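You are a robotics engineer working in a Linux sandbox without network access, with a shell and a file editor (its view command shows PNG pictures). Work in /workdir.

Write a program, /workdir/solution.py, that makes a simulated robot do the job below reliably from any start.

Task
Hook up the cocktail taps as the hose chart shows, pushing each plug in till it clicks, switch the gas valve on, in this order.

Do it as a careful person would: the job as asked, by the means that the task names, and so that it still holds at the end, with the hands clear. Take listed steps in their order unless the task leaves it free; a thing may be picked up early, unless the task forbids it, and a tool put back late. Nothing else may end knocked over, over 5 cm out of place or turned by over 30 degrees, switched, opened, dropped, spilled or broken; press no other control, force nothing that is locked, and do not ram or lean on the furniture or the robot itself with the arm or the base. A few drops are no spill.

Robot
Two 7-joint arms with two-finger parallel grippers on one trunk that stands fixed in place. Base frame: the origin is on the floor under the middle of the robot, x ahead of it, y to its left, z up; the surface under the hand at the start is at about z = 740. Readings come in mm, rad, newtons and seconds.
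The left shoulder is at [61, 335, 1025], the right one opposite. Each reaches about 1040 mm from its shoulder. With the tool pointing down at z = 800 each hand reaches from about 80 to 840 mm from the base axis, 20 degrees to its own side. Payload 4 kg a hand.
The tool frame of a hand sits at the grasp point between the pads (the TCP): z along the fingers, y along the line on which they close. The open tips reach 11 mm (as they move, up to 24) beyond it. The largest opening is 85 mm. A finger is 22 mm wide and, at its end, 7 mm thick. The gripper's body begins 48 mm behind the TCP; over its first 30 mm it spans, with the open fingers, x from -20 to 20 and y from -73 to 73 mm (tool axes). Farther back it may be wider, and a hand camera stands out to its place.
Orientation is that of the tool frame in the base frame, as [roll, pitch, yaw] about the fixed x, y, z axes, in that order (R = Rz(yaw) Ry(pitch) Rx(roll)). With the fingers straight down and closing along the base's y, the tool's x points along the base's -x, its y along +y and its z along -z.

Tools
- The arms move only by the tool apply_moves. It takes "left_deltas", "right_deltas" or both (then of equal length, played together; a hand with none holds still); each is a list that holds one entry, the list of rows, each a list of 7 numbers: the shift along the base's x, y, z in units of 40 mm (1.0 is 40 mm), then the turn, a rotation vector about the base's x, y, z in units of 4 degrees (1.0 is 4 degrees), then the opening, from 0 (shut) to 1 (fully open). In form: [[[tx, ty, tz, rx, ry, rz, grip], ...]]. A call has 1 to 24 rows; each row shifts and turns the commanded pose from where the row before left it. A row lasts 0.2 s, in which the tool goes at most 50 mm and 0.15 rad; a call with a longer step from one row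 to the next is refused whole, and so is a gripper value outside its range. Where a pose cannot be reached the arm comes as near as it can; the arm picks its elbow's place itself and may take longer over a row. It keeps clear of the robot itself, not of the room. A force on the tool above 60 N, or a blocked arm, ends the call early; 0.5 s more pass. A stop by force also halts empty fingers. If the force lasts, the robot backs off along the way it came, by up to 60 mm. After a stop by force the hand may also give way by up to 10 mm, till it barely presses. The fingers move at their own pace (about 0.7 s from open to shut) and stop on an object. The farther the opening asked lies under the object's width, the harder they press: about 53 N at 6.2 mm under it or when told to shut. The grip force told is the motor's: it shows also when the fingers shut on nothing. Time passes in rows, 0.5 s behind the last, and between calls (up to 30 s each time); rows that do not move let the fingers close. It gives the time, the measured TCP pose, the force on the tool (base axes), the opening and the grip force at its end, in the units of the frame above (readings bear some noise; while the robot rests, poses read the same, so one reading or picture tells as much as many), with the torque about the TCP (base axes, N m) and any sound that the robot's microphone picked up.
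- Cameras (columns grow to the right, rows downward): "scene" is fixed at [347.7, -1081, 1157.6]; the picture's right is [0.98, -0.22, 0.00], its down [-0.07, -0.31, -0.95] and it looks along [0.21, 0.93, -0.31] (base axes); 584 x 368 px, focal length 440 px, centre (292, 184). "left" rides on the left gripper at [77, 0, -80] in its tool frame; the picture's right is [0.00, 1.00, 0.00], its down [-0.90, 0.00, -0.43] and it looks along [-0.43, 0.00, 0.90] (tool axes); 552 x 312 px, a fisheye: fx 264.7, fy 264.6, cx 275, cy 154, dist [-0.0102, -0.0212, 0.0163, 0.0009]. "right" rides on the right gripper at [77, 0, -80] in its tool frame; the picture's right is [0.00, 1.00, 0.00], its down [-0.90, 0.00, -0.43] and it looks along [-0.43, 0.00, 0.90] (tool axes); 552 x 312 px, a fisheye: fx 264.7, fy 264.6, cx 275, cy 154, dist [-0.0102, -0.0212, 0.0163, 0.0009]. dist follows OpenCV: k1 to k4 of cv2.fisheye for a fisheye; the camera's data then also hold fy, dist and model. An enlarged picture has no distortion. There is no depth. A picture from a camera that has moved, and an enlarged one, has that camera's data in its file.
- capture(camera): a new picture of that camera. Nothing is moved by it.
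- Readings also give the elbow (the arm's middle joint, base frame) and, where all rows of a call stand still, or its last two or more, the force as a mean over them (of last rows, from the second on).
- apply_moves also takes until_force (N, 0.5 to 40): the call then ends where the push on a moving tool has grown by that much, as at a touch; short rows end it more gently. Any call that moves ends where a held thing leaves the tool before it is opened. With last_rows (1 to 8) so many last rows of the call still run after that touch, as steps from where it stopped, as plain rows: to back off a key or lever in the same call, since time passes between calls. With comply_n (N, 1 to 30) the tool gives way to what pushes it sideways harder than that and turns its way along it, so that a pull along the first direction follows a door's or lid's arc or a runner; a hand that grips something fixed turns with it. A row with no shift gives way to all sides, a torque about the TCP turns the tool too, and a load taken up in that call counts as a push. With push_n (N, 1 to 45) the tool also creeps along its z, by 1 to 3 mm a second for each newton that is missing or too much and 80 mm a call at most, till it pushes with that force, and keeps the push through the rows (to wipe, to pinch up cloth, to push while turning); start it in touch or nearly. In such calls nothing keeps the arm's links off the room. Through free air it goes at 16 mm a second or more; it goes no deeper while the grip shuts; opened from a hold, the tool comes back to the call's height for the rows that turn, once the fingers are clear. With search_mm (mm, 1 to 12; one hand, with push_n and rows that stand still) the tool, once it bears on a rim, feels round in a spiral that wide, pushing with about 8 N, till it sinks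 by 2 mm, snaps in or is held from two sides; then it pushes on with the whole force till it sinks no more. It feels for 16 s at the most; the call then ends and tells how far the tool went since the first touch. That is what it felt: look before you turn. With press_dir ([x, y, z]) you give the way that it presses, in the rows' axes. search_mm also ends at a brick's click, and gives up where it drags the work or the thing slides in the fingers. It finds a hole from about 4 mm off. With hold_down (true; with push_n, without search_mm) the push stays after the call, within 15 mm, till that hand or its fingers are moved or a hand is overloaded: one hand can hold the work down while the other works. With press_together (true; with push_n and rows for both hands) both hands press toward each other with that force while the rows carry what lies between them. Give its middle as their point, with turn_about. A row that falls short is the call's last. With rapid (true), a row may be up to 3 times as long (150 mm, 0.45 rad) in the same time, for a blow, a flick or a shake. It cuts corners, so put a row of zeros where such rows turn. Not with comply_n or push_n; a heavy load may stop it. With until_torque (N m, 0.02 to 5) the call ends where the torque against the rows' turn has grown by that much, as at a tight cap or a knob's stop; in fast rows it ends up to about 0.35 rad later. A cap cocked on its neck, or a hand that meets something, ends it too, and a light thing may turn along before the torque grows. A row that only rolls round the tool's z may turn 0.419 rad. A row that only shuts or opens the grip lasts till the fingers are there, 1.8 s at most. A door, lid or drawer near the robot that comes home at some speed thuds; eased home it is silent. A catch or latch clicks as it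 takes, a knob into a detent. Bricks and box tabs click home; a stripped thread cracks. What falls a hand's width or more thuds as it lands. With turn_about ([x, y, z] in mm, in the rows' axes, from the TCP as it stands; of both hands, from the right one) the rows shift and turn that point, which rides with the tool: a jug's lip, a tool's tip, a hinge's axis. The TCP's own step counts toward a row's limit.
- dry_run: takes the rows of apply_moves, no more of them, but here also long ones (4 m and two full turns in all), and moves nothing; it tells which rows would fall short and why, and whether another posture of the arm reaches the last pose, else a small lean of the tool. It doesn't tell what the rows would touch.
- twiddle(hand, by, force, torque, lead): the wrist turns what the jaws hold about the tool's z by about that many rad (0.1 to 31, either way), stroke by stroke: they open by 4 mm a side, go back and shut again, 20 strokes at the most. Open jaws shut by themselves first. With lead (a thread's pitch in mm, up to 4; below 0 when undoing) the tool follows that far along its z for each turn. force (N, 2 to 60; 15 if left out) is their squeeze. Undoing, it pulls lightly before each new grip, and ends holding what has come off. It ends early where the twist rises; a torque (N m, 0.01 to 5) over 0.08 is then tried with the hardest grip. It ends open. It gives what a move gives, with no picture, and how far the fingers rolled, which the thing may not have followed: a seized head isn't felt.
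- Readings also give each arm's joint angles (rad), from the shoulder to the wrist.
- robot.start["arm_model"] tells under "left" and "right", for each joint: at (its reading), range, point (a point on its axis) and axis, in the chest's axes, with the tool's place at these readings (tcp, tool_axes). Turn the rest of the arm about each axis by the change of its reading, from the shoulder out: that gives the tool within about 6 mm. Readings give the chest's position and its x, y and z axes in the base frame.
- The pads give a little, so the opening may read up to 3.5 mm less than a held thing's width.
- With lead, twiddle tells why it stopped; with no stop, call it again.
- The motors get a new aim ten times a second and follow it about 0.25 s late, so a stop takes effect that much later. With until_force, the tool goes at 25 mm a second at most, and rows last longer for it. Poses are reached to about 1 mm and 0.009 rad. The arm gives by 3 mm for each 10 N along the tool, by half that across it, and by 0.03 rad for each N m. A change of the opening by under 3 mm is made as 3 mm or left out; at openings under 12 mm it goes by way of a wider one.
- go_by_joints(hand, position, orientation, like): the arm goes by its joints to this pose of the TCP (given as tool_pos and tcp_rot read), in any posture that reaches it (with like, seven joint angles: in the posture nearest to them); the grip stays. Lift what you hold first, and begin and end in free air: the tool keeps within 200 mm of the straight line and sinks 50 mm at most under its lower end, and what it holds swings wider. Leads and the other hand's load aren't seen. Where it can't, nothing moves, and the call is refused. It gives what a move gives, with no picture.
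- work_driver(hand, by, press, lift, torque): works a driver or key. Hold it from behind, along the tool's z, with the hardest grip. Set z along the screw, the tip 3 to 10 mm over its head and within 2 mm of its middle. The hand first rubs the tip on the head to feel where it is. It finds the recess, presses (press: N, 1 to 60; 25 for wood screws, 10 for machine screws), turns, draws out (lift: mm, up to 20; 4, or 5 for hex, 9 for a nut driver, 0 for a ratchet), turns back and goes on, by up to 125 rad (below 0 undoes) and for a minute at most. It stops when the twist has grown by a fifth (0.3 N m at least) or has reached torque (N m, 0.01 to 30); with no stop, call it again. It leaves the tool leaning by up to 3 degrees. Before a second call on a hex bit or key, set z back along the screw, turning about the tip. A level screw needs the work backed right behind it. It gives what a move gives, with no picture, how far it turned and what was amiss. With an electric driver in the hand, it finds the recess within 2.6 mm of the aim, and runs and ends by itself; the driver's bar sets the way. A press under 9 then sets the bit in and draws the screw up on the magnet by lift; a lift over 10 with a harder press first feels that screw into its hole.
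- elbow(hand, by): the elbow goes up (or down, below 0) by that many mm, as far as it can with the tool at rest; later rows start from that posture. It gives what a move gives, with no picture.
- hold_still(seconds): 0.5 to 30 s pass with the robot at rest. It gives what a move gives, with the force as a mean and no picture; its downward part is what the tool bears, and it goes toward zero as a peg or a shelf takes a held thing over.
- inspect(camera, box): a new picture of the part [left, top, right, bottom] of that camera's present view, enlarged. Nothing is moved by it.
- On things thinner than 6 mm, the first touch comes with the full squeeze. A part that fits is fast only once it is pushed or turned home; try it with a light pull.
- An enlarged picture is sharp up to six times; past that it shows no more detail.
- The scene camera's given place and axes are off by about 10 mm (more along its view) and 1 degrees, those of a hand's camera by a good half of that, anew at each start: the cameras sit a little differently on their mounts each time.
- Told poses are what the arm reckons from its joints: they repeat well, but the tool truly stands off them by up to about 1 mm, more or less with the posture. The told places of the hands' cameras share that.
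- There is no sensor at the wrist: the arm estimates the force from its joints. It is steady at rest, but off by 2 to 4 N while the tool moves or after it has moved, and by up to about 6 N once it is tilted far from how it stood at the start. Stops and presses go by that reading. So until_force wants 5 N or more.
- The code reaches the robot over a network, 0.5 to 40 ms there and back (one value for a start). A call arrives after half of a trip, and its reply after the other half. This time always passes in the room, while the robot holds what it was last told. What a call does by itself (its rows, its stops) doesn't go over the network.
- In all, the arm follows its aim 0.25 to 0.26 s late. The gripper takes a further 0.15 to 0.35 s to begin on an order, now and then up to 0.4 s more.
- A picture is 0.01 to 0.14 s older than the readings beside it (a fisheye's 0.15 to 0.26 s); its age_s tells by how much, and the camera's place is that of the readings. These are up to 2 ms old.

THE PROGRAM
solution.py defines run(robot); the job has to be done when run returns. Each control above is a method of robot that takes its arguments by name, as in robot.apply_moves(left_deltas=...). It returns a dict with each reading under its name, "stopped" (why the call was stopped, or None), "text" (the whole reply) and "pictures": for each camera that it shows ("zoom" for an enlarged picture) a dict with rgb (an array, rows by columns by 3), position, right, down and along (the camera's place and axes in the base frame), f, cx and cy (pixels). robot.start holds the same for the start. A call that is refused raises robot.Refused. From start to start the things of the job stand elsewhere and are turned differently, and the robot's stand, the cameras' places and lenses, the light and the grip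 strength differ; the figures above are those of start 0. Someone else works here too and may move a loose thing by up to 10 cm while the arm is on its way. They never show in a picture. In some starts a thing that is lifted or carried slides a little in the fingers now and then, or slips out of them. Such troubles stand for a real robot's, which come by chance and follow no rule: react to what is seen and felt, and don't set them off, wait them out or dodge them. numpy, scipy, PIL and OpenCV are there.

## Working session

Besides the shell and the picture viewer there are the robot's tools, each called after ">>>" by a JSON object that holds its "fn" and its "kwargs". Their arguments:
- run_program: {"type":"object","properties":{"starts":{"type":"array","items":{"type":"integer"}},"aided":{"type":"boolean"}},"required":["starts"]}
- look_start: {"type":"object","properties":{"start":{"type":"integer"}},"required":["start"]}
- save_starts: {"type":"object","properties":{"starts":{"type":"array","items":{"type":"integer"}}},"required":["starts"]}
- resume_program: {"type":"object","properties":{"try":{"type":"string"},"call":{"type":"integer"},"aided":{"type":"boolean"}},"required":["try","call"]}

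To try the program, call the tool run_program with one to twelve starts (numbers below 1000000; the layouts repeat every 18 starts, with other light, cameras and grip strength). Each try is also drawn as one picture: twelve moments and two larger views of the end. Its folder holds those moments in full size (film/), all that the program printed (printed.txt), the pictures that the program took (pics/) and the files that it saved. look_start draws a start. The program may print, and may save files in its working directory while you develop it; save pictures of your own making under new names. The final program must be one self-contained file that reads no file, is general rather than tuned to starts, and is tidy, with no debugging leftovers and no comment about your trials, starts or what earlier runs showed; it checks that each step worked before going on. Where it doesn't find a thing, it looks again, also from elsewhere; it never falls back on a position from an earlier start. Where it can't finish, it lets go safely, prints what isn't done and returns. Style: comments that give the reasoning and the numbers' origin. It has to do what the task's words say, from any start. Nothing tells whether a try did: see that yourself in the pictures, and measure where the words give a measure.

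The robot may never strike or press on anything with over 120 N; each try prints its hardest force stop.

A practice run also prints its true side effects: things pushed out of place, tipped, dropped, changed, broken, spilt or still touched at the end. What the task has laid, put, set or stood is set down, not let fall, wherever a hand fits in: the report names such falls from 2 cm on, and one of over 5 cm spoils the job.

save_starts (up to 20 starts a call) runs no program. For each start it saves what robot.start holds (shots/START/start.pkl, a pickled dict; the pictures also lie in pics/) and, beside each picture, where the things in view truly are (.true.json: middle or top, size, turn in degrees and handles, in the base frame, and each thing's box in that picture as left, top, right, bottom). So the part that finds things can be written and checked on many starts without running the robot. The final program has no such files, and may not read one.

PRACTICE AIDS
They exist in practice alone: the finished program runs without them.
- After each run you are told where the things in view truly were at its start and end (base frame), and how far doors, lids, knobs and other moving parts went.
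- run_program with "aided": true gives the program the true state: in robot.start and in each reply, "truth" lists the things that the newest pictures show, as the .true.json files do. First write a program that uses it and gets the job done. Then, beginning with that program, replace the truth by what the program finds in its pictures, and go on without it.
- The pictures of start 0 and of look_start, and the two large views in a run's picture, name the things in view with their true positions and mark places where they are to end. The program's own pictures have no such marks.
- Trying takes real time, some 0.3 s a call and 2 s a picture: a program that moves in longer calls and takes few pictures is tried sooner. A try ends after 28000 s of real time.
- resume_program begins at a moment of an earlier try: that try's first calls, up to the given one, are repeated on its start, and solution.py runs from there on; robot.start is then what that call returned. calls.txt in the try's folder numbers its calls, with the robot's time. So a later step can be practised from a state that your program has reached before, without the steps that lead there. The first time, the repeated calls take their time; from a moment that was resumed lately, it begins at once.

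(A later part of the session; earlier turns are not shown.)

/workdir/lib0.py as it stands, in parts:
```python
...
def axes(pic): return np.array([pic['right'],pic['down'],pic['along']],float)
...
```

```bash
cd /workdir; mkdir -p src; cat > src/a_head.py <<'EOF'
"""Hook up the cocktail taps as the hose chart shows, then open the gas valve.

Plan
  1. Find the row of units by their coloured labels and read the chart.
  2. Find the ten sockets, and with them and the fingers calibrate both hand cameras.
  3. For each line of the chart: take a plug of a hose of that colour, draw the hose
     along until the other camera sees which plug follows (that is its other end), push
     the first plug in, then fetch the second and push it in.
  4. Look that all plugs sit, and only then turn the valve.

Lengths are in mm, angles in degrees, places in the base frame, unless said otherwise.
"""
import math
from dataclasses import dataclass

import cv2
import numpy as np
from scipy.ndimage import map_coordinates
from scipy.optimize import least_squares, linear_sum_assignment, minimize
from scipy.spatial.transform import Rotation

TABLE = 740.0                    # the surface under the hands, from the task's description
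UP = np.array([0.0, 0.0, 1.0])

# The equipment's own dimensions, measured in calibrated pictures of it.
UNITS = ("GAS", "SOUR", "HIGHBALL", "CHILLER", "TAPS")      # from left to right
PORTS = ("GAS A", "GAS B", "SOUR GAS", "SOUR OUT", "HIGHBALL GAS", "HIGHBALL OUT",
         "CHILLER IN", "CHILLER OUT", "TAPS 1", "TAPS 2")
UNIT_PITCH = 170.0               # from the middle of one unit to the next
SOCKET_SIDE = 30.0               # a unit's two sockets lie this far beside its middle
SOCKET_HEIGHT = 55.0             # over the table
LABEL_HEIGHT = 95.5              # middle of the 112 x 26 label strip over the table
HOLE_RADIUS = 4.2
PLUG_RADIUS = 8.0
BODY_HALF = 15.0                 # half the length of a plug's coloured body
NIPPLE = 14.0                    # the steel nipple stands out this far in front of the body
HOSE_SPAN = 555.0                # from plug to plug when a hose lies straight


class Failure(Exception):
    """The job cannot go on; the text says why."""


def unit(v):
    return np.asarray(v, float) / np.linalg.norm(v)


def heading(yaw):
    return np.array([math.cos(math.radians(yaw)), math.sin(math.radians(yaw)), 0.0])


def wrap(angle):
    return (angle + 180.0) % 360.0 - 180.0


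EOF
cat > src/b_view.py <<'EOF'
# ---------------------------------------------------------------------------- pictures

class View:
    """A hand camera's picture, with the tool's pose and the camera's mount on the tool.

    The camera's place is worked out from the tool's, so that a better mount can be
    put in later and so that what is seen is told in the same terms as the moves.
    """

    def __init__(self, picture, tcp, tool_axes, mount):
        self.picture = picture
        self.rgb = np.ascontiguousarray(picture["rgb"])
        self.tcp, self.tool_axes = tcp, tool_axes
        self.position = tcp + tool_axes @ mount[0]
        self.axes = tool_axes @ mount[1]            # columns: right, down, along
        self.focal = np.array([picture["f"], picture.get("fy", picture["f"])])
        self.centre = np.array([picture["cx"], picture["cy"]])
        self.dist = picture["dist"] if picture.get("model") == "fisheye" else None

    def remounted(self, mount):
        return View(self.picture, self.tcp, self.tool_axes, mount)

    def _bend(self, angle):
        return 1 + angle ** 2 * np.polyval(self.dist[::-1], angle ** 2)

    def pixel(self, points):
        q = (np.asarray(points, float) - self.position) @ self.axes
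        if self.dist is None:
            scale = 1 / np.maximum(q[..., 2], 1e-3)
        else:
            radius = np.hypot(q[..., 0], q[..., 1]) + 1e-9
            angle = np.minimum(np.arctan2(radius, q[..., 2]), 1.5)
            scale = angle * self._bend(angle) / radius
        return self.centre + self.focal * q[..., :2] * scale[..., None]

    def ray(self, pixels):
        q = (np.asarray(pixels, float) - self.centre) / self.focal
        radius = np.hypot(q[..., 0], q[..., 1]) + 1e-9
        angle = np.arctan(radius) if self.dist is None else radius
        if self.dist is not None:
            for _ in range(6):
                angle = radius / self._bend(angle)
        across = q * (np.sin(angle) / radius)[..., None]
        return np.concatenate([across, np.cos(angle)[..., None]], -1) @ self.axes.T

    def shows(self, points, margin=2):
        uv = self.pixel(points)
        height, width = self.rgb.shape[:2]
        inside = ((uv >= margin) & (uv <= [width - 1 - margin, height - 1 - margin])).all(-1)
        if self.dist is not None:                   # the fisheye's corners are black
            inside &= np.linalg.norm(uv - self.centre, axis=-1) < 272 - margin
        return inside

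    def sample(self, points):
        """The picture's colours at a two-dimensional array of places."""
        uv = self.pixel(points).astype(np.float32)
        return cv2.remap(self.rgb.astype(np.float32), uv[..., 0], uv[..., 1],
                         cv2.INTER_LINEAR, borderMode=cv2.BORDER_REPLICATE)


def grid(middle, across, down, half_across, half_down, step):
    """Places on a plane, as the pixels of a picture of it would lie."""
    u = np.arange(-round(half_across / step), round(half_across / step) + 1) * step
    v = np.arange(-round(half_down / step), round(half_down / step) + 1) * step
    return (np.asarray(middle, float) + u[None, :, None] * np.asarray(across, float)
            + v[:, None, None] * np.asarray(down, float))


def log_colour(rgb):
    """In logarithms, light and colour cast are offsets; the 12 tames the grain in the dark."""
    return np.log(np.asarray(rgb, np.float32) + 12)


def chroma(logs):
    return np.stack([logs[..., 0] - logs[..., 1], logs[..., 2] - logs[..., 1]], -1)


def disc(diameter):
    size = max(1, int(round(diameter))) | 1
    return cv2.getStructuringElement(cv2.MORPH_ELLIPSE, (size, size))


# Which way each label's colour lies from grey, as (log red/green, log blue/green).
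LABEL_HUES = np.array([unit(h) for h in ((1.0, 0.0), (0.2, -1.0), (-0.9, -0.4), (-0.8, 0.6))])


def hue_strength(tint, hue):
    """How far a tint goes toward a hue, less what it strays from it."""
    return tint @ hue - np.abs(tint @ [-hue[1], hue[0]])


EOF
cat > src/c_station.py <<'EOF'
# ---------------------------------------------------------------------------- the units

@dataclass
class Station:
    """The row of units: the middle between the GAS sockets, and the way plugs go in."""
    origin: np.ndarray
    yaw: float

    @property
    def inward(self):
        return heading(self.yaw)

    @property
    def left(self):
        return heading(self.yaw + 90)

    def place(self, out, side, height):
        """The point `out` before the fronts, `side` left of GAS, `height` over the table."""
        return self.origin - out * self.inward + side * self.left + (height - SOCKET_HEIGHT) * UP

    def local(self, points):
        d = np.asarray(points) - self.origin
        return -d @ self.inward, d @ self.left

    def socket(self, port):
        side = -UNIT_PITCH * (port // 2) + (-SOCKET_SIDE if port % 2 else SOCKET_SIDE)
        return self.place(0, side, SOCKET_HEIGHT)


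def find_station(views):
    """Roughly place the row by its red, yellow, green and blue labels, or give None.

    The kegs and the chart have these colours too, but only the labels stand in one
    line at the labels' height with bare steel right under them.
    """
    step = 4.0
    places = grid([650, 0, 0], [0, 1, 0], [1, 0, 0], 720, 300, step)
    label, steel = places + (TABLE + LABEL_HEIGHT) * UP, places + (TABLE + 35) * UP
    evidence = np.zeros((4,) + places.shape[:2], np.float32)
    for view in views:
        tint = chroma(log_colour(view.sample(label))) - chroma(log_colour(view.sample(steel)))
        seen = view.shows(label) & view.shows(steel)
        for k, hue in enumerate(LABEL_HUES):
            strength = (np.clip(hue_strength(tint, hue) / 0.3, 0, 1) * seen).astype(np.float32)
            strip = cv2.blur(strength, (int(112 / step) | 1, 3))
            evidence[k] = np.maximum(evidence[k], cv2.GaussianBlur(strip, (0, 0), 1.0))
    best = (0.0, None)
    for yaw in np.arange(-20.0, 20.1, 1.0):
        shifted = []
        for k in range(4):
            dx, dy, _ = -heading(yaw + 90) * UNIT_PITCH * k / step
            shifted.append(cv2.warpAffine(evidence[k], np.float32([[1, 0, -dy], [0, 1, -dx]]),
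                                          evidence.shape[:0:-1]))
        total = np.sqrt(np.array(shifted)).mean(0)      # the root favours all four over a few
        at = np.unravel_index(total.argmax(), total.shape)
        if total[at] > best[0]:
            best = (total[at], Station(places[at] + (TABLE + SOCKET_HEIGHT) * UP, yaw))
    return best[1] if best[0] > 0.5 else None


def find_socket(view, station, guess, reach):
    """Where the view's ray to the socket near `guess` meets the fronts, or None.

    A socket is a dark hole in a brass hexagon 17 mm across; the brass tells it from
    the letters and screws beside it.
    """
    step, ring = 0.25, 7.5
    places = grid(guess, -station.left, -UP, reach + 13, reach + 13, step)
    logs = log_colour(view.sample(places))
    radius = np.linalg.norm(grid([0, 0], [1, 0], [0, 1], 13, 13, step), axis=-1)

    def mean_over(values, inner, outer):
        weight = np.clip((outer - radius) / step, 0, 1) * np.clip((radius - inner) / step, 0, 1)
        return cv2.filter2D(values, -1, (weight / weight.sum()).astype(np.float32))

    red, warm = logs[..., 0].copy(), logs[..., 0] - logs[..., 2]
    hole = mean_over(red, HOLE_RADIUS, ring) - mean_over(red, -1, HOLE_RADIUS)
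    brass = mean_over(warm, 5.5, 8.0) - mean_over(warm, 10.5, 13.0)
    allowed = (np.abs(places - guess).max(-1) <= reach) & (brass > 0.1) & view.shows(places, 12)
    hole = np.where(allowed, hole, 0)
    at = np.unravel_index(hole.argmax(), hole.shape)
    return places[at] if hole[at] > 0.15 else None


EOF
cat > src/d_chart.py <<'EOF'
# ---------------------------------------------------------------------------- the chart

def chart_blocks(view, station):
    """Flatten the chart: give the places of a picture of it, 100 pixels to a block, or None.

    The chart stands upright behind the row. Its distance does not matter, so the view
    is cast on any plane along the row and scaled by the blocks found there.
    """
    middle = view.position + 500 * station.inward
    places = grid(middle, -station.left, -UP, 640, 300, 2.0)
    logs = log_colour(view.sample(places))
    seen = view.shows(places)
    tint = chroma(logs)
    light = logs.mean(-1)
    tint -= np.median(tint[seen & (light > np.percentile(light[seen], 40))], axis=0) * 0.5
    blobs = []
    for hue in LABEL_HUES[[0, 2, 3]]:           # the wooden wall is too like the yellow block
        mask = ((hue_strength(tint, hue) > 0.2) & seen).astype(np.uint8)
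        mask = cv2.morphologyEx(mask, cv2.MORPH_CLOSE, np.ones((1, 5), np.uint8))
        filled = np.zeros_like(mask)
        outlines, _ = cv2.findContours(mask, cv2.RETR_EXTERNAL, cv2.CHAIN_APPROX_SIMPLE)
        cv2.drawContours(filled, outlines, -1, 1, -1)
        filled = cv2.morphologyEx(filled, cv2.MORPH_OPEN, np.ones((13, 13), np.uint8))
        boxes = cv2.connectedComponentsWithStats(filled)[2][1:, :4].astype(float)
        blobs.append([(box[:2] + (box[2:] - 1) / 2, box[2:]) for box in boxes
                      if 0.7 < box[2] / box[3] < 1.6])
    best = (0.25, None)
    for red, red_size in blobs[0]:
        for green, green_size in blobs[1]:
            for blue, blue_size in blobs[2]:
                pitch = (blue - red) / 3
                if pitch[0] < 15:
                    continue
                widths = np.array([red_size[0], green_size[0], blue_size[0]]) / pitch[0]
                misfit = (np.linalg.norm(green - red - 2 * pitch) / pitch[0]
                          + np.abs(widths - CHART_BLOCK).mean() + abs(pitch[1] / pitch[0]))
                if misfit < best[0]:
                    best = (misfit, (green, pitch))
    if best[1] is None:
        return None
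    green, pitch = best[1]
    across = 2.0 * (-station.left * pitch[0] - UP * pitch[1]) / 100
    down = np.cross(station.inward, across)
    down *= -np.sign(down[2])
    start = places[0, 0] + 2.0 * (-station.left * green[0] - UP * green[1])
    return grid(start + 50 * down, across, down, 260, 100, 1.0)


CHART_BLOCK = 0.86               # a block's width, in pitches
CHART_PORT = 22                  # its ports lie so many hundredths of a pitch beside its middle
CHART_LINE = 8                   # the width of a drawn hose, in hundredths of a pitch


def read_chart(view, station):
    """The chart's lines as (port, port, colour), or None if they don't add up.

    Every line runs down from a port, across, and up to another. So each port's line is
    followed down to where it ends and then sideways to where that ends; crossing lines
    don't break a run. Both ends of a line have to name each other.
    """
    places = chart_blocks(view, station)
    if places is None:
        return None
    top = 98                                    # a little under the blocks' lower edge
    places = places[top:]
    if not view.shows(places[:85, 20:-20]).all():
        return None
    logs = log_colour(view.sample(places))
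    green = cv2.GaussianBlur(logs[..., 1].copy(), (0, 0), 0.7)
    # Red lines are dark in green; white ones have dark outlines, which closing joins.
    ink = cv2.morphologyEx(green, cv2.MORPH_BLACKHAT, disc(2 * CHART_LINE))
    ink = cv2.morphologyEx(ink, cv2.MORPH_CLOSE, np.ones((CHART_LINE + 1,) * 2, np.uint8))
    redness = chroma(logs)[..., 0] - np.median(chroma(logs)[..., 0])
    columns = []
    for port in range(len(PORTS)):
        guess = 60 + 100 * (port // 2) + (CHART_PORT if port % 2 else -CHART_PORT)
        near = np.arange(guess - 7, guess + 8)
        profile = cv2.blur(ink[:8].mean(0)[None], (CHART_LINE - 1, 1))[0]
        columns.append(near[profile[near].argmax()])
    faintest = min(ink[:8, c].mean() for c in columns)
    drawn = cv2.dilate(ink, np.ones((3, 3), np.uint8)) > max(0.5 * faintest, 0.04)

    def run(cells):
        return len(cells) if cells.all() else int(cells.argmin())

    partners = []
    for column in columns:
        row = max(0, run(drawn[:, column]) - CHART_LINE // 2 - 2)
        right, left = run(drawn[row, column:]), run(drawn[row, column::-1])
        end = column + (right - CHART_LINE // 2 if right > left else CHART_LINE // 2 - left)
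        partners.append(int(np.abs(np.array(columns) - end).argmin()))
    colours = ["red" if redness[:8, c].mean() > 0.4 else "white" for c in columns]
    if any(j == i or partners[j] != i or colours[i] != colours[j] for i, j in enumerate(partners)):
        return None
    return [(i, j, colours[i]) for i, j in enumerate(partners) if i < j]


EOF
cat > build.sh <<'EOF'
#!/bin/sh
cd /workdir; cat src/*.py > main.py; python3 -c "import main"
EOF
chmod +x build.sh; ./build.sh
cat > tl.py <<'EOF'
import pickle, json, glob, time
from main import *
np.set_printoptions(suppress=True,linewidth=170)
def L(p): return pickle.load(open(p,'rb'))
def R_of(e): return Rotation.from_euler('xyz',e).as_matrix()
NOM=(np.array([77.,0,-80]),np.array([[0,1,0],[-0.9028,0,-0.43],[-0.43,0,0.9028]]).T)
def V(path,mount=NOM):
    p=L(path); return View(p,p['tcp'],p['R'],mount)
def startviews(i):
    s=L(f'shots/{i}/start.pkl')
    return [View(s['pictures'][h],np.array(s[h+'_tool_pos']),R_of(s[h+'_tcp_rot']),NOM) for h in('left','right')]
def starttruth(i):
    th={}
    for c in ['scene','left','right']:
        for t in json.load(open(f'shots/{i}/pics/000_{c}.true.json'))['things']: th[(t['name'],tuple(t['centre']))]=t
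    return list(th.values())
def truestation(T):
    v=[t for t in T if t['name']=='gas valve'][0]['pivot']; return Station(np.array([v[0]-35.5,v[1],795.]),0.)
def tile(ims,n,path='v/a.png'):
    h=max(i.shape[0] for i in ims); w=max(i.shape[1] for i in ims)
    ims=[np.dstack([i]*3) if i.ndim==2 else i for i in ims]
    ims=[np.pad(np.clip(i,0,255).astype(np.uint8),((0,h-i.shape[0]+2),(0,w-i.shape[1]+2),(0,0))) for i in ims]
    while len(ims)%n: ims.append(ims[0]*0)
    cv2.imwrite(path,np.vstack([np.hstack(ims[k:k+n]) for k in range(0,len(ims),n)])[...,::-1])
EOF
cat > t7.py <<'EOF'
from tl import *
for i in range(18):
    t=time.time(); st=find_station(startviews(i)); tr=truestation(starttruth(i))
    print(i, None if st is None else ((st.origin-tr.origin).round(),st.yaw,(st.socket(9)-tr.socket(9)).round()), round(time.time()-t,2))
ims=[]
for i in range(9):
    tr=truestation(starttruth(i))
    for n in ('chart','chartz'):
        v=V(f'runs/003_start{i}/{n}.pkl'); p=chart_blocks(v,tr); print(i,n,p is not None,read_chart(v,tr))
        if p is not None and i<6: ims.append(v.sample(p))
tile(ims,3)
EOF
python3 t7.py
```

```text
0 (array([-2., -6.,  0.]), np.float64(0.0), array([-2., -6.,  0.])) 0.1
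1 (array([6., 4., 0.]), np.float64(0.0), array([6., 4., 0.])) 0.1
2 (array([ 6., -2.,  0.]), np.float64(0.0), array([ 6., -2.,  0.])) 0.09
3 (array([ 2., -8.,  0.]), np.float64(0.0), array([ 2., -8.,  0.])) 0.09
4 (array([-8., -4.,  0.]), np.float64(1.0), array([ 4., -4.,  0.])) 0.09
5 (array([-10.,  -2.,   0.]), np.float64(0.0), array([-11.,  -2.,   0.])) 0.09
6 (array([-0., -4.,  0.]), np.float64(0.0), array([-0., -4.,  0.])) 0.09
7 (array([-4., -6.,  0.]), np.float64(1.0), array([ 8., -6.,  0.])) 0.15
8 (array([2., 4., 0.]), np.float64(0.0), array([2., 4., 0.])) 0.14
9 (array([ 8., -8.,  0.]), np.float64(1.0), array([20., -8.,  0.])) 0.14
10 (array([10., 14.,  0.]), np.float64(1.0), array([22., 14.,  0.])) 0.13
11 (array([ 2., -4.,  0.]), np.float64(0.0), array([ 2., -4.,  0.])) 0.14
12 (array([-4., -2.,  0.]), np.float64(0.0), array([-4., -2.,  0.])) 0.14
13 (array([-8., -2.,  0.]), np.float64(0.0), array([-8., -2.,  0.])) 0.14
14 (array([16., 18.,  0.]), np.float64(0.0), array([16., 18.,  0.])) 0.13
15 (array([ 6., -2.,  0.]), np.float64(0.0), array([ 6., -2.,  0.])) 0.13
16 (array([-4.,  2.,  0.]), np.float64(0.0), array([-4.,  2.,  0.])) 0.13
17 (array([4., 0., 0.]), np.float64(1.0), array([16.,  0.,  0.])) 0.13
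0 chart True None
0 chartz True None
1 chart True None
1 chartz True None
2 chart True None
2 chartz True None
3 chart True None
3 chartz True None
4 chart True None
4 chartz True None
5 chart True [(0, 2, 'red'), (1, 4, 'red'), (3, 6, 'white'), (5, 9, 'white'), (7, 8, 'white')]
5 chartz True None
6 chart True None
6 chartz True None
7 chart True None
7 chartz True None
8 chart True None
8 chartz True None
```

View /workdir/v/a.png

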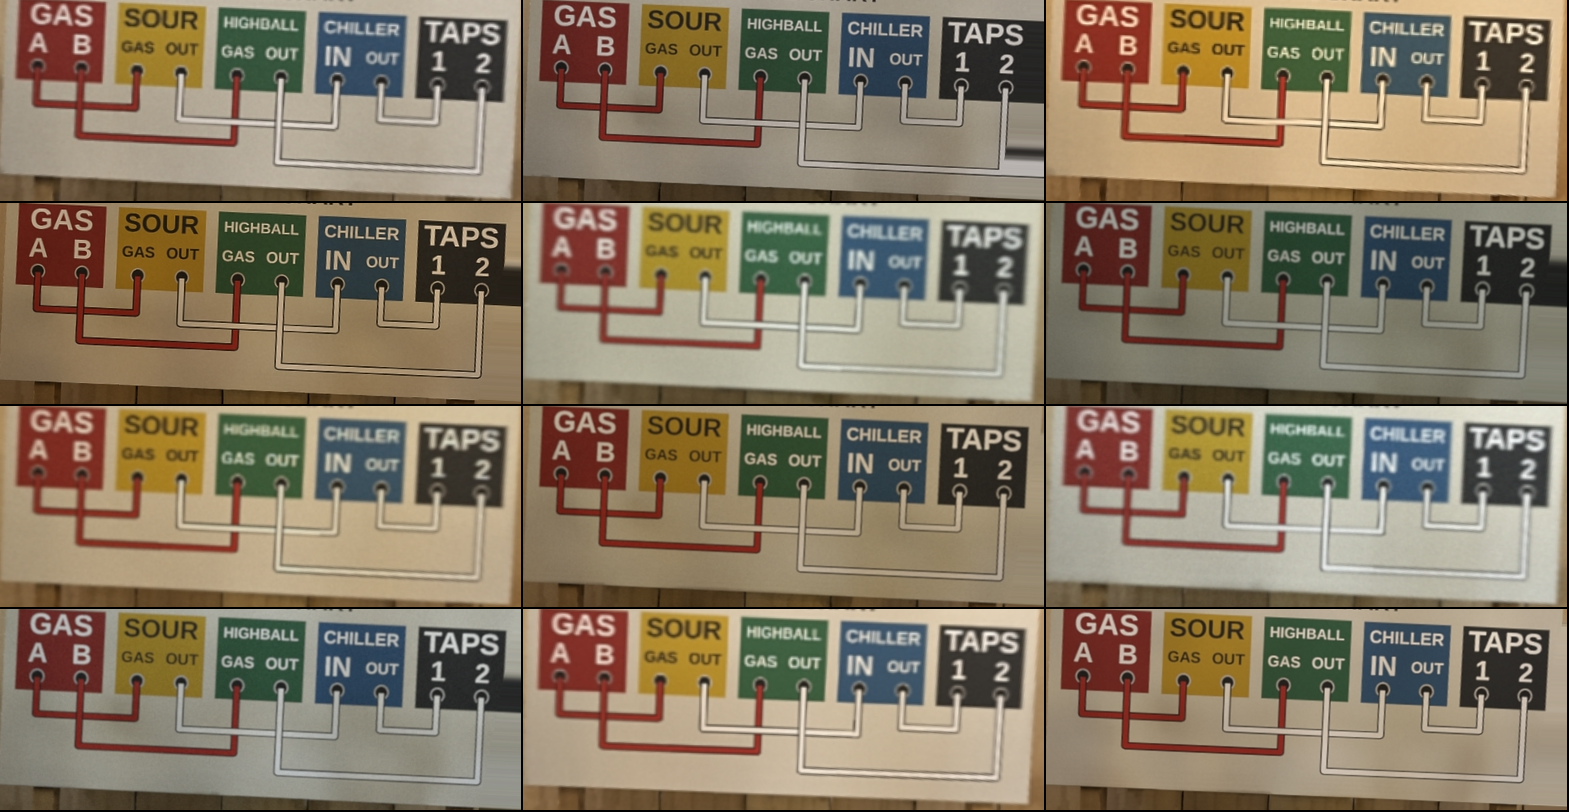

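```bash
cd /workdir; python3 - <<'EOF'
s=open('src/d_chart.py').read()
s=s.replace("""        blobs.append([(box[:2] + (box[2:] - 1) / 2, box[2:]) for box in boxes
                      if 0.7 < box[2] / box[3] < 1.6])""","""        # Each block goes by the middle of its top edge: below, lines of its colour hang on.
        blobs.append([(np.array([u + (width - 1) / 2, v]), width) for u, v, width, height in boxes
                      if 0.6 < width / height < 1.6])""")
s=s.replace("for red, red_size in","for red, red_width in").replace("for green, green_size in","for green, green_width in").replace("for blue, blue_size in","for blue, blue_width in").replace("[red_size[0], green_size[0], blue_size[0]]","[red_width, green_width, blue_width]")
s=s.replace("start + 50 * down, across, down, 260, 100, 1.0","start + 90 * down, across, down, 260, 100, 1.0")
s=s.replace("    partners = []\n","    DBG.append(drawn*255)\n    partners = []\n")
open('src/d_chart.py','w').write(s)
EOF
echo "DBG=[]" >> src/a_head.py; ./build.sh; cat > t7.py <<'EOF'
from tl import *
ims=[]
for i in range(9):
    tr=truestation(starttruth(i))
    for n in ('chart','chartz'):
        DBG.clear();v=V(f'runs/003_start{i}/{n}.pkl'); p=chart_blocks(v,tr); print(i,n,p is not None,read_chart(v,tr))
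        if i in(0,2,3,4): ims.append(np.vstack([v.sample(p)]+[np.dstack([d]*3) for d in DBG]))
tile(ims,3)
EOF
python3 t7.py
```

```text
0 chart True [(0, 2, 'red'), (1, 4, 'red'), (3, 6, 'white'), (5, 9, 'white'), (7, 8, 'white')]
0 chartz True None
1 chart True [(0, 2, 'red'), (1, 4, 'red'), (3, 6, 'white'), (5, 9, 'white'), (7, 8, 'white')]
1 chartz True None
2 chart True [(0, 2, 'red'), (1, 4, 'red'), (3, 6, 'white'), (5, 9, 'white'), (7, 8, 'white')]
2 chartz True None
3 chart True [(0, 2, 'red'), (1, 4, 'red'), (3, 6, 'white'), (5, 9, 'white'), (7, 8, 'white')]
3 chartz True None
4 chart True None
4 chartz True None
5 chart True [(0, 2, 'red'), (1, 4, 'red'), (3, 6, 'white'), (5, 9, 'white'), (7, 8, 'white')]
5 chartz True None
6 chart True [(0, 2, 'red'), (1, 4, 'red'), (3, 6, 'white'), (5, 9, 'white'), (7, 8, 'white')]
6 chartz True None
7 chart True [(0, 2, 'red'), (1, 4, 'red'), (3, 6, 'white'), (5, 9, 'white'), (7, 8, 'white')]
7 chartz True None
8 chart True None
8 chartz True None
```

View /workdir/v/a.png

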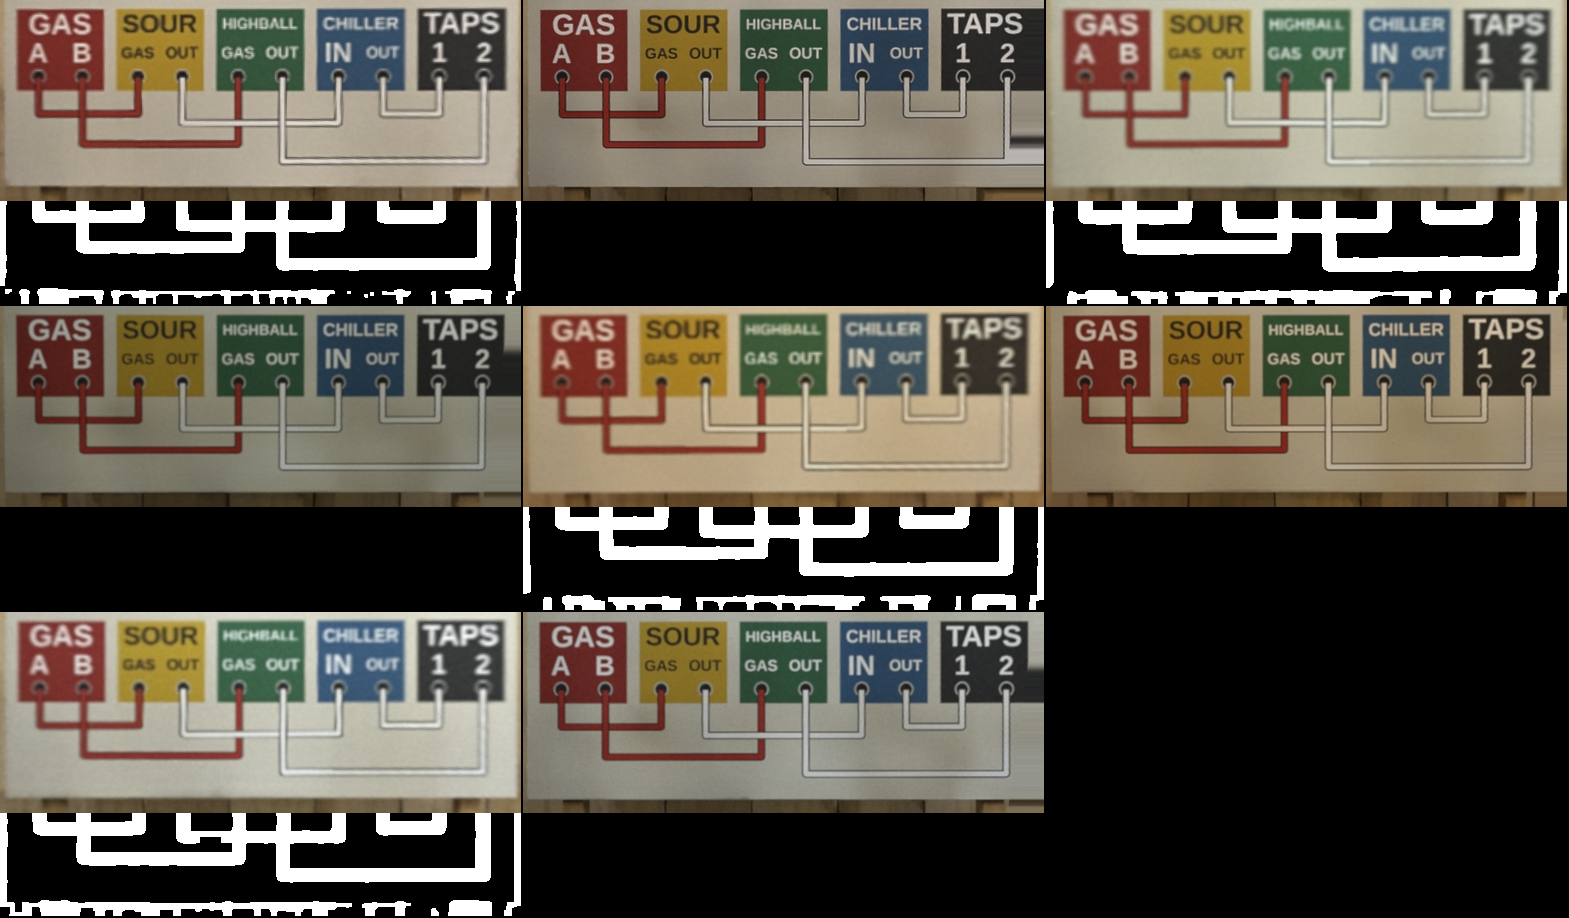

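```bash
cd /workdir; sed -i '/DBG/d' src/a_head.py src/d_chart.py; cat > src/g_rig.py <<'EOF'
# ---------------------------------------------------------------------------- the arms

HANDS = ("left", "right")
SIDE = {"left": 1, "right": -1}
OTHER = {"left": "right", "right": "left"}
FULL_GAP = 85.0
DOWN = np.diag([-1.0, 1.0, -1.0])        # fingers down, the camera on the robot's side


@dataclass
class Pose:
    """A tool pose. The camera looks toward `yaw`; `tilt` leans the hand back from there
    and `roll` leans it to the right, which is a turn about a held plug's own axis."""
    at: np.ndarray
    yaw: float = 0.0
    tilt: float = 0.0
    roll: float = 0.0

    @property
    def angles(self):
        return np.array([self.yaw, self.tilt, self.roll])

    @property
    def axes(self):
        turn = Rotation.from_euler("ZXY", [self.yaw, self.roll, -self.tilt], degrees=True)
        return turn.as_matrix() @ DOWN

    def shifted(self, by):
        return Pose(self.at + by, *self.angles)

    @classmethod
    def placing(cls, tool_point, at, yaw, tilt, roll=0.0):
        """The pose that brings a point given in the tool's frame to `at`."""
        pose = cls(np.asarray(at, float), yaw, tilt, roll)
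        return pose.shifted(-pose.axes @ tool_point)


class Rig:
    """The robot's two arms and their cameras, moved by absolute poses."""

    def __init__(self, robot):
        self.robot = robot
        self.reading = robot.start
        self.opening = {hand: min(FULL_GAP, self.gap(hand)) for hand in HANDS}
        self.yaw = {hand: 0.0 for hand in HANDS}     # tells a yaw of 190 from one of -170
        self.mount, self.lens = {}, {}
        for hand in HANDS:
            picture, axes = robot.start["pictures"][hand], self.axes(hand)
            camera_axes = np.array([picture[k] for k in ("right", "down", "along")]).T
            self.lens[hand] = picture
            self.mount[hand] = (axes.T @ (picture["position"] - self.at(hand)),
                                Rotation.from_matrix(axes.T @ camera_axes).as_matrix())

    def at(self, hand):
        return np.array(self.reading[hand + "_tool_pos"], float)

    def axes(self, hand):
        return Rotation.from_euler("xyz", self.reading[hand + "_tcp_rot"]).as_matrix()

    def gap(self, hand):
        return self.reading[hand + "_finger_gap"]

    def force(self, hand):
        return np.array(self.reading[hand + "_ft_force"], float)

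    def pose(self, hand):
        turn = Rotation.from_matrix(self.axes(hand) @ DOWN)
        yaw, roll, pitch = turn.as_euler("ZXY", degrees=True)
        return Pose(self.at(hand), self.yaw[hand] + wrap(yaw - self.yaw[hand]), -pitch, roll)

    # -- moving

    def rows(self, hand, path, step, turn=7.5):
        """Rows through the poses of `path`, of at most `step` mm and `turn` degrees each."""
        rows, last = [], self.pose(hand)
        for goal in path:
            shift, swing = goal.at - last.at, goal.angles - last.angles
            count = max(1, math.ceil(np.linalg.norm(shift) / step),
                        math.ceil(np.linalg.norm(swing) / turn))
            axes = [Pose(last.at, *(last.angles + swing * k / count)).axes for k in range(count + 1)]
            for before, after in zip(axes, axes[1:]):
                spin = Rotation.from_matrix(after @ before.T).as_rotvec(degrees=True)
                rows.append([*(shift / count / 40), *(spin / 4)])
            last = goal
        return rows

    def _deltas(self, hand, rows):
        return [[[float(v) for v in row] + [self.opening[hand] / FULL_GAP] for row in rows]]

    def play(self, rows, **options):
        """Play rows for one hand or both. Gives why they were stopped, or None."""
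        length = max(len(r) for r in rows.values())
        rows = {hand: r + [[0.0] * 6] * (length - len(r)) for hand, r in rows.items()}
        for first in range(0, length, 24):
            deltas = {hand + "_deltas": self._deltas(hand, r[first:first + 24])
                      for hand, r in rows.items()}
            self.reading = self.robot.apply_moves(**deltas, **options)
            for hand in rows:
                self.yaw[hand] = self.pose(hand).yaw
            if self.reading["stopped"]:
                break
        return self.reading["stopped"]

    def move(self, paths, step=46.0, rest=0, **options):
        """Move each hand of `paths` along its poses, then stand still for `rest` rows.

        A picture is up to 0.26 s old, so an exact one needs some rows of rest first.
        """
        rows = {hand: self.rows(hand, path, step) for hand, path in paths.items()}
        length = max(len(r) for r in rows.values()) + rest
        rows = {hand: r + [[0.0] * 6] * (length - len(r)) for hand, r in rows.items()}
        stopped = self.play(rows, **options)
        if not stopped:
            for hand, path in paths.items():
                self.yaw[hand] = path[-1].yaw
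        return stopped

    def grip(self, hand, opening):
        self.opening[hand] = opening
        self.play({hand: [[0.0] * 6]})

    def reaches(self, paths):
        """Whether the hands can follow these paths from where they stand."""
        rows = {hand: self.rows(hand, path, step=400.0, turn=90.0) for hand, path in paths.items()}
        length = max(len(r) for r in rows.values())
        deltas = {hand + "_deltas": self._deltas(hand, r + [[0.0] * 6] * (length - len(r)))
                  for hand, r in rows.items()}
        try:
            return "fall short" not in self.robot.dry_run(**deltas)["text"]
        except self.robot.Refused:
            return False

    def tool_for(self, hand, joints):
        """The tool's place and axes at these joint angles, by the robot's own arm model."""
        model = self.robot.start["arm_model"][hand]
        turn, shift = np.eye(3), np.zeros(3)
        for axis, point, change in zip(model["axis"], model["point"], joints - np.array(model["at"])):
            joint = Rotation.from_rotvec(unit(axis) * change).as_matrix()
            shift = shift + turn @ (point - joint @ point)
            turn = turn @ joint
        chest = np.array(self.reading["chest axes"]).T
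        return (self.reading["chest position"] + chest @ (turn @ model["tcp"] + shift),
                chest @ turn @ np.array(model["tool_axes"]).T)

    def turn_wrist_over(self, hand):
        """Take up the working posture: elbow out and joint 6 bent the negative way.

        Joint 7 is then near the middle of its range with the camera facing the units,
        so that the hand can take plugs that point left or right and turn them the short
        way, without a twist in the hose. The wrist goes over high up and out to the
        side, clear of the gas bottle and the taps. Both arms read the same angles.
        """
        now = np.array(self.reading[hand + "_joint angles"])
        work = np.array([-0.9, 0.35, -1.0, 1.6, -2.8, -1.35, -0.4])
        out = np.array([-0.6, 0.2, -0.4, 1.6, 0.1, 1.35, np.clip(now[6], -2.5, 2.5)])
        legs = [work] if now[5] < 0 and now[4] < 0 else [out, (out + work) / 2, work]
        for joints in legs:
            at, axes = self.tool_for(hand, joints)
            try:
                self.reading = self.robot.go_by_joints(
                    hand=hand, position=at.tolist(), like=joints.tolist(),
                    orientation=Rotation.from_matrix(axes).as_euler("xyz").tolist())
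            except self.robot.Refused:
                print("refused", hand, joints)
                continue                         # the next leg may still find a way
        self.yaw[hand] = 0.0
        joints = self.reading[hand + "_joint angles"]
        return joints[4] < 0 and joints[5] < 0

    # -- looking

    def _view(self, hand, picture):
        return View(picture, self.at(hand), self.axes(hand), self.mount[hand])

    def start_views(self):
        return [self._view(hand, self.lens[hand]) for hand in HANDS]

    def capture(self, hand):
        return self._view(hand, self.robot.capture(camera=hand)["pictures"][hand])

    def zoom(self, hand, points):
        """An enlarged picture that takes in these places, as far as the camera sees them."""
        whole = self._view(hand, self.lens[hand])
        height, width = whole.rgb.shape[:2]
        uv = whole.pixel(np.reshape(points, (-1, 3)))
        low = np.clip(np.floor(uv.min(0)), [60, 0], [width - 100, height - 40])
        high = np.clip(np.ceil(uv.max(0)), low + 40, [width - 60, height])
        reply = self.robot.inspect(camera=hand, box=[int(v) for v in (*low, *high)])
        return self._view(hand, reply["pictures"]["zoom"])


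EOF
./build.sh; cat > dev.py <<'EOF'
import pickle, time, numpy as np, cv2
import main
def hook(robot, truth=True):
    """Save every view the program takes (with the truth, where given)."""
    st={'n':0,'truth':robot.start.get('truth'),'t0':time.time(),'tag':''}
    for name in ('capture','inspect'):
        def wrapf(f):
            def g(**k):
                r=f(**k); st['truth']=r.get('truth'); return r
            return g
        setattr(robot,name,wrapf(getattr(robot,name)))
    for name in ('capture','zoom'):
        def wrapv(f):
            def g(self,hand,*a,**k):
                import sys
                v=f(self,hand,*a,**k); st['n']+=1
                tag=st['tag'] or sys._getframe(1).f_code.co_name
                p=dict(v.picture); p.update(tcp=v.tcp,R=v.tool_axes,mount=self.mount[hand],truth=st['truth'],hand=hand,gap=self.gap(hand),time=self.reading['time_s'])
                ok,buf=cv2.imencode('.jpg',p.pop('rgb'),[1,97]); p['jpg']=buf
                v.name=f"v{st['n']:03d}_{tag}_{hand}"; v.truth=st['truth']
                pickle.dump(p,open(v.name+'.pkl','wb'))
                return v
            return g
        setattr(main.Rig,name,wrapv(getattr(main.Rig,name)))
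    return st
def true_plugs(T):
    out=[]; hoses=[t for t in T if 'hose' in t['name']]
    for t in T:
        if 'plug' not in t['name']: continue
        c=np.array(t['centre']); best=(1e9,None,None)
        for k,h in enumerate(hoses):
            if h['name'][0]!=t['name'][0]: continue
            for e in h['corners'][:2]:
                d=abs(np.linalg.norm(c-e)-25.5)
                if d<best[0]: best=(d,np.array(e),tuple(h['centre']))
        if best[0]>3: yaw=None
        else:
            d=c-best[1]; yaw=np.degrees(np.arctan2(d[1],d[0]))
            e=(t['yaw']+90-yaw+90)%180-90
            if abs(e)<4: yaw+=e
        out.append(dict(colour=t['name'].split()[0],c=c,yaw=yaw,hose=best[2]))
    return out
EOF
python3 - <<'EOF'
s=open('/workdir/tl.py').read()
s=s.replace("""    p=L(path); return View(p,p['tcp'],p['R'],mount)""","""    p=L(path)
    if 'jpg' in p: p['rgb']=cv2.imdecode(p['jpg'],1)
    v=View(p,p['tcp'],p['R'],p.get('mount',NOM) if mount is None else mount); v.truth=p.get('truth'); v.name=path; return v""").replace("def V(path,mount=NOM)","def V(path,mount=None)").replace("from main import *","from main import *\nfrom dev import true_plugs")
open('/workdir/tl.py','w').write(s)
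EOF
cat > solution.py <<'EOF'
import sys, time
sys.path.insert(0,'/workdir')
from main import *
import dev
def run(robot):
    D=dev.hook(robot); rig=Rig(robot)
    import pickle; pickle.dump(robot.start['truth'],open('truth0.pkl','wb'))
    st=find_station(rig.start_views())
    ok=[rig.turn_wrist_over(h) for h in ('right','left')]
    print(ok,rig.reading['time_s'],rig.at('left'),rig.at('right'))
    mid=st.place(135,-310,520); h='left' if mid[1]>0 else 'right'
    rig.move({h:[Pose(mid,st.yaw,52)]},rest=1)
    D['tag']='chart'; v=rig.capture(h); p=chart_blocks(v,st); links=read_chart(rig.zoom(h,p[::20,::20]),st) if p is not None else None
    print(links==[(0, 2, 'red'), (1, 4, 'red'), (3, 6, 'white'), (5, 9, 'white'), (7, 8, 'white')],rig.reading[h+'_joint angles'])
    D['tag']='calib'
    for out,sides,ht,tilt in ((130,(-60,-450),200,25),(70,(-170,-560),190,15),(130,(-230,-620),200,25)):
        rig.move({h:[Pose(st.place(out,s,ht),st.yaw,tilt)] for h,s in zip(HANDS,sides)},rest=3)
        for h in HANDS:
            rig.zoom(h,rig.at(h)+np.array([[11,55,11],[11,-55,11],[11,60,-20],[11,-60,-20],[60,0,40]])@rig.axes(h).T)
    D['tag']='survey'
    rig.move({h:[Pose(st.place(223,s,370),st.yaw)] for h,s in zip(HANDS,(-80,-620))},rest=2)
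    for h,s in zip(HANDS,(-80,-620)):
        for a,b in ((s+340,s-20),(s+20,s-340)):
            rig.zoom(h,[st.place(o,y,8) for o in (10,360) for y in (a,b)])
    D['tag']='hover'
    P=dev.true_plugs(robot.start['truth'])
    for k in (0,2,3):
        pair={h:P[2*k+i] for i,h in enumerate(HANDS)}
        for h,p in pair.items(): rig.opening[h]=34
        paths={h:[Pose.placing(np.array([0,0,18+45]),p['c'],p['yaw'],10)] for h,p in pair.items()}
        paths={h:p for h,p in paths.items() if st.local(pair[h]['c'])[0]>70 and rig.reaches({h:p})}
        if not paths: continue
        paths={h:[p[0].shifted(60*UP),p[0]] for h,p in paths.items()}
        rig.move(paths,rest=3)
        for h in paths: rig.zoom(h,grid(pair[h]['c'],[1,0,0],[0,1,0],45,45,45))
        rig.move({h:p[:1] for h,p in paths.items()})
EOF
```

```text
(no output)
```

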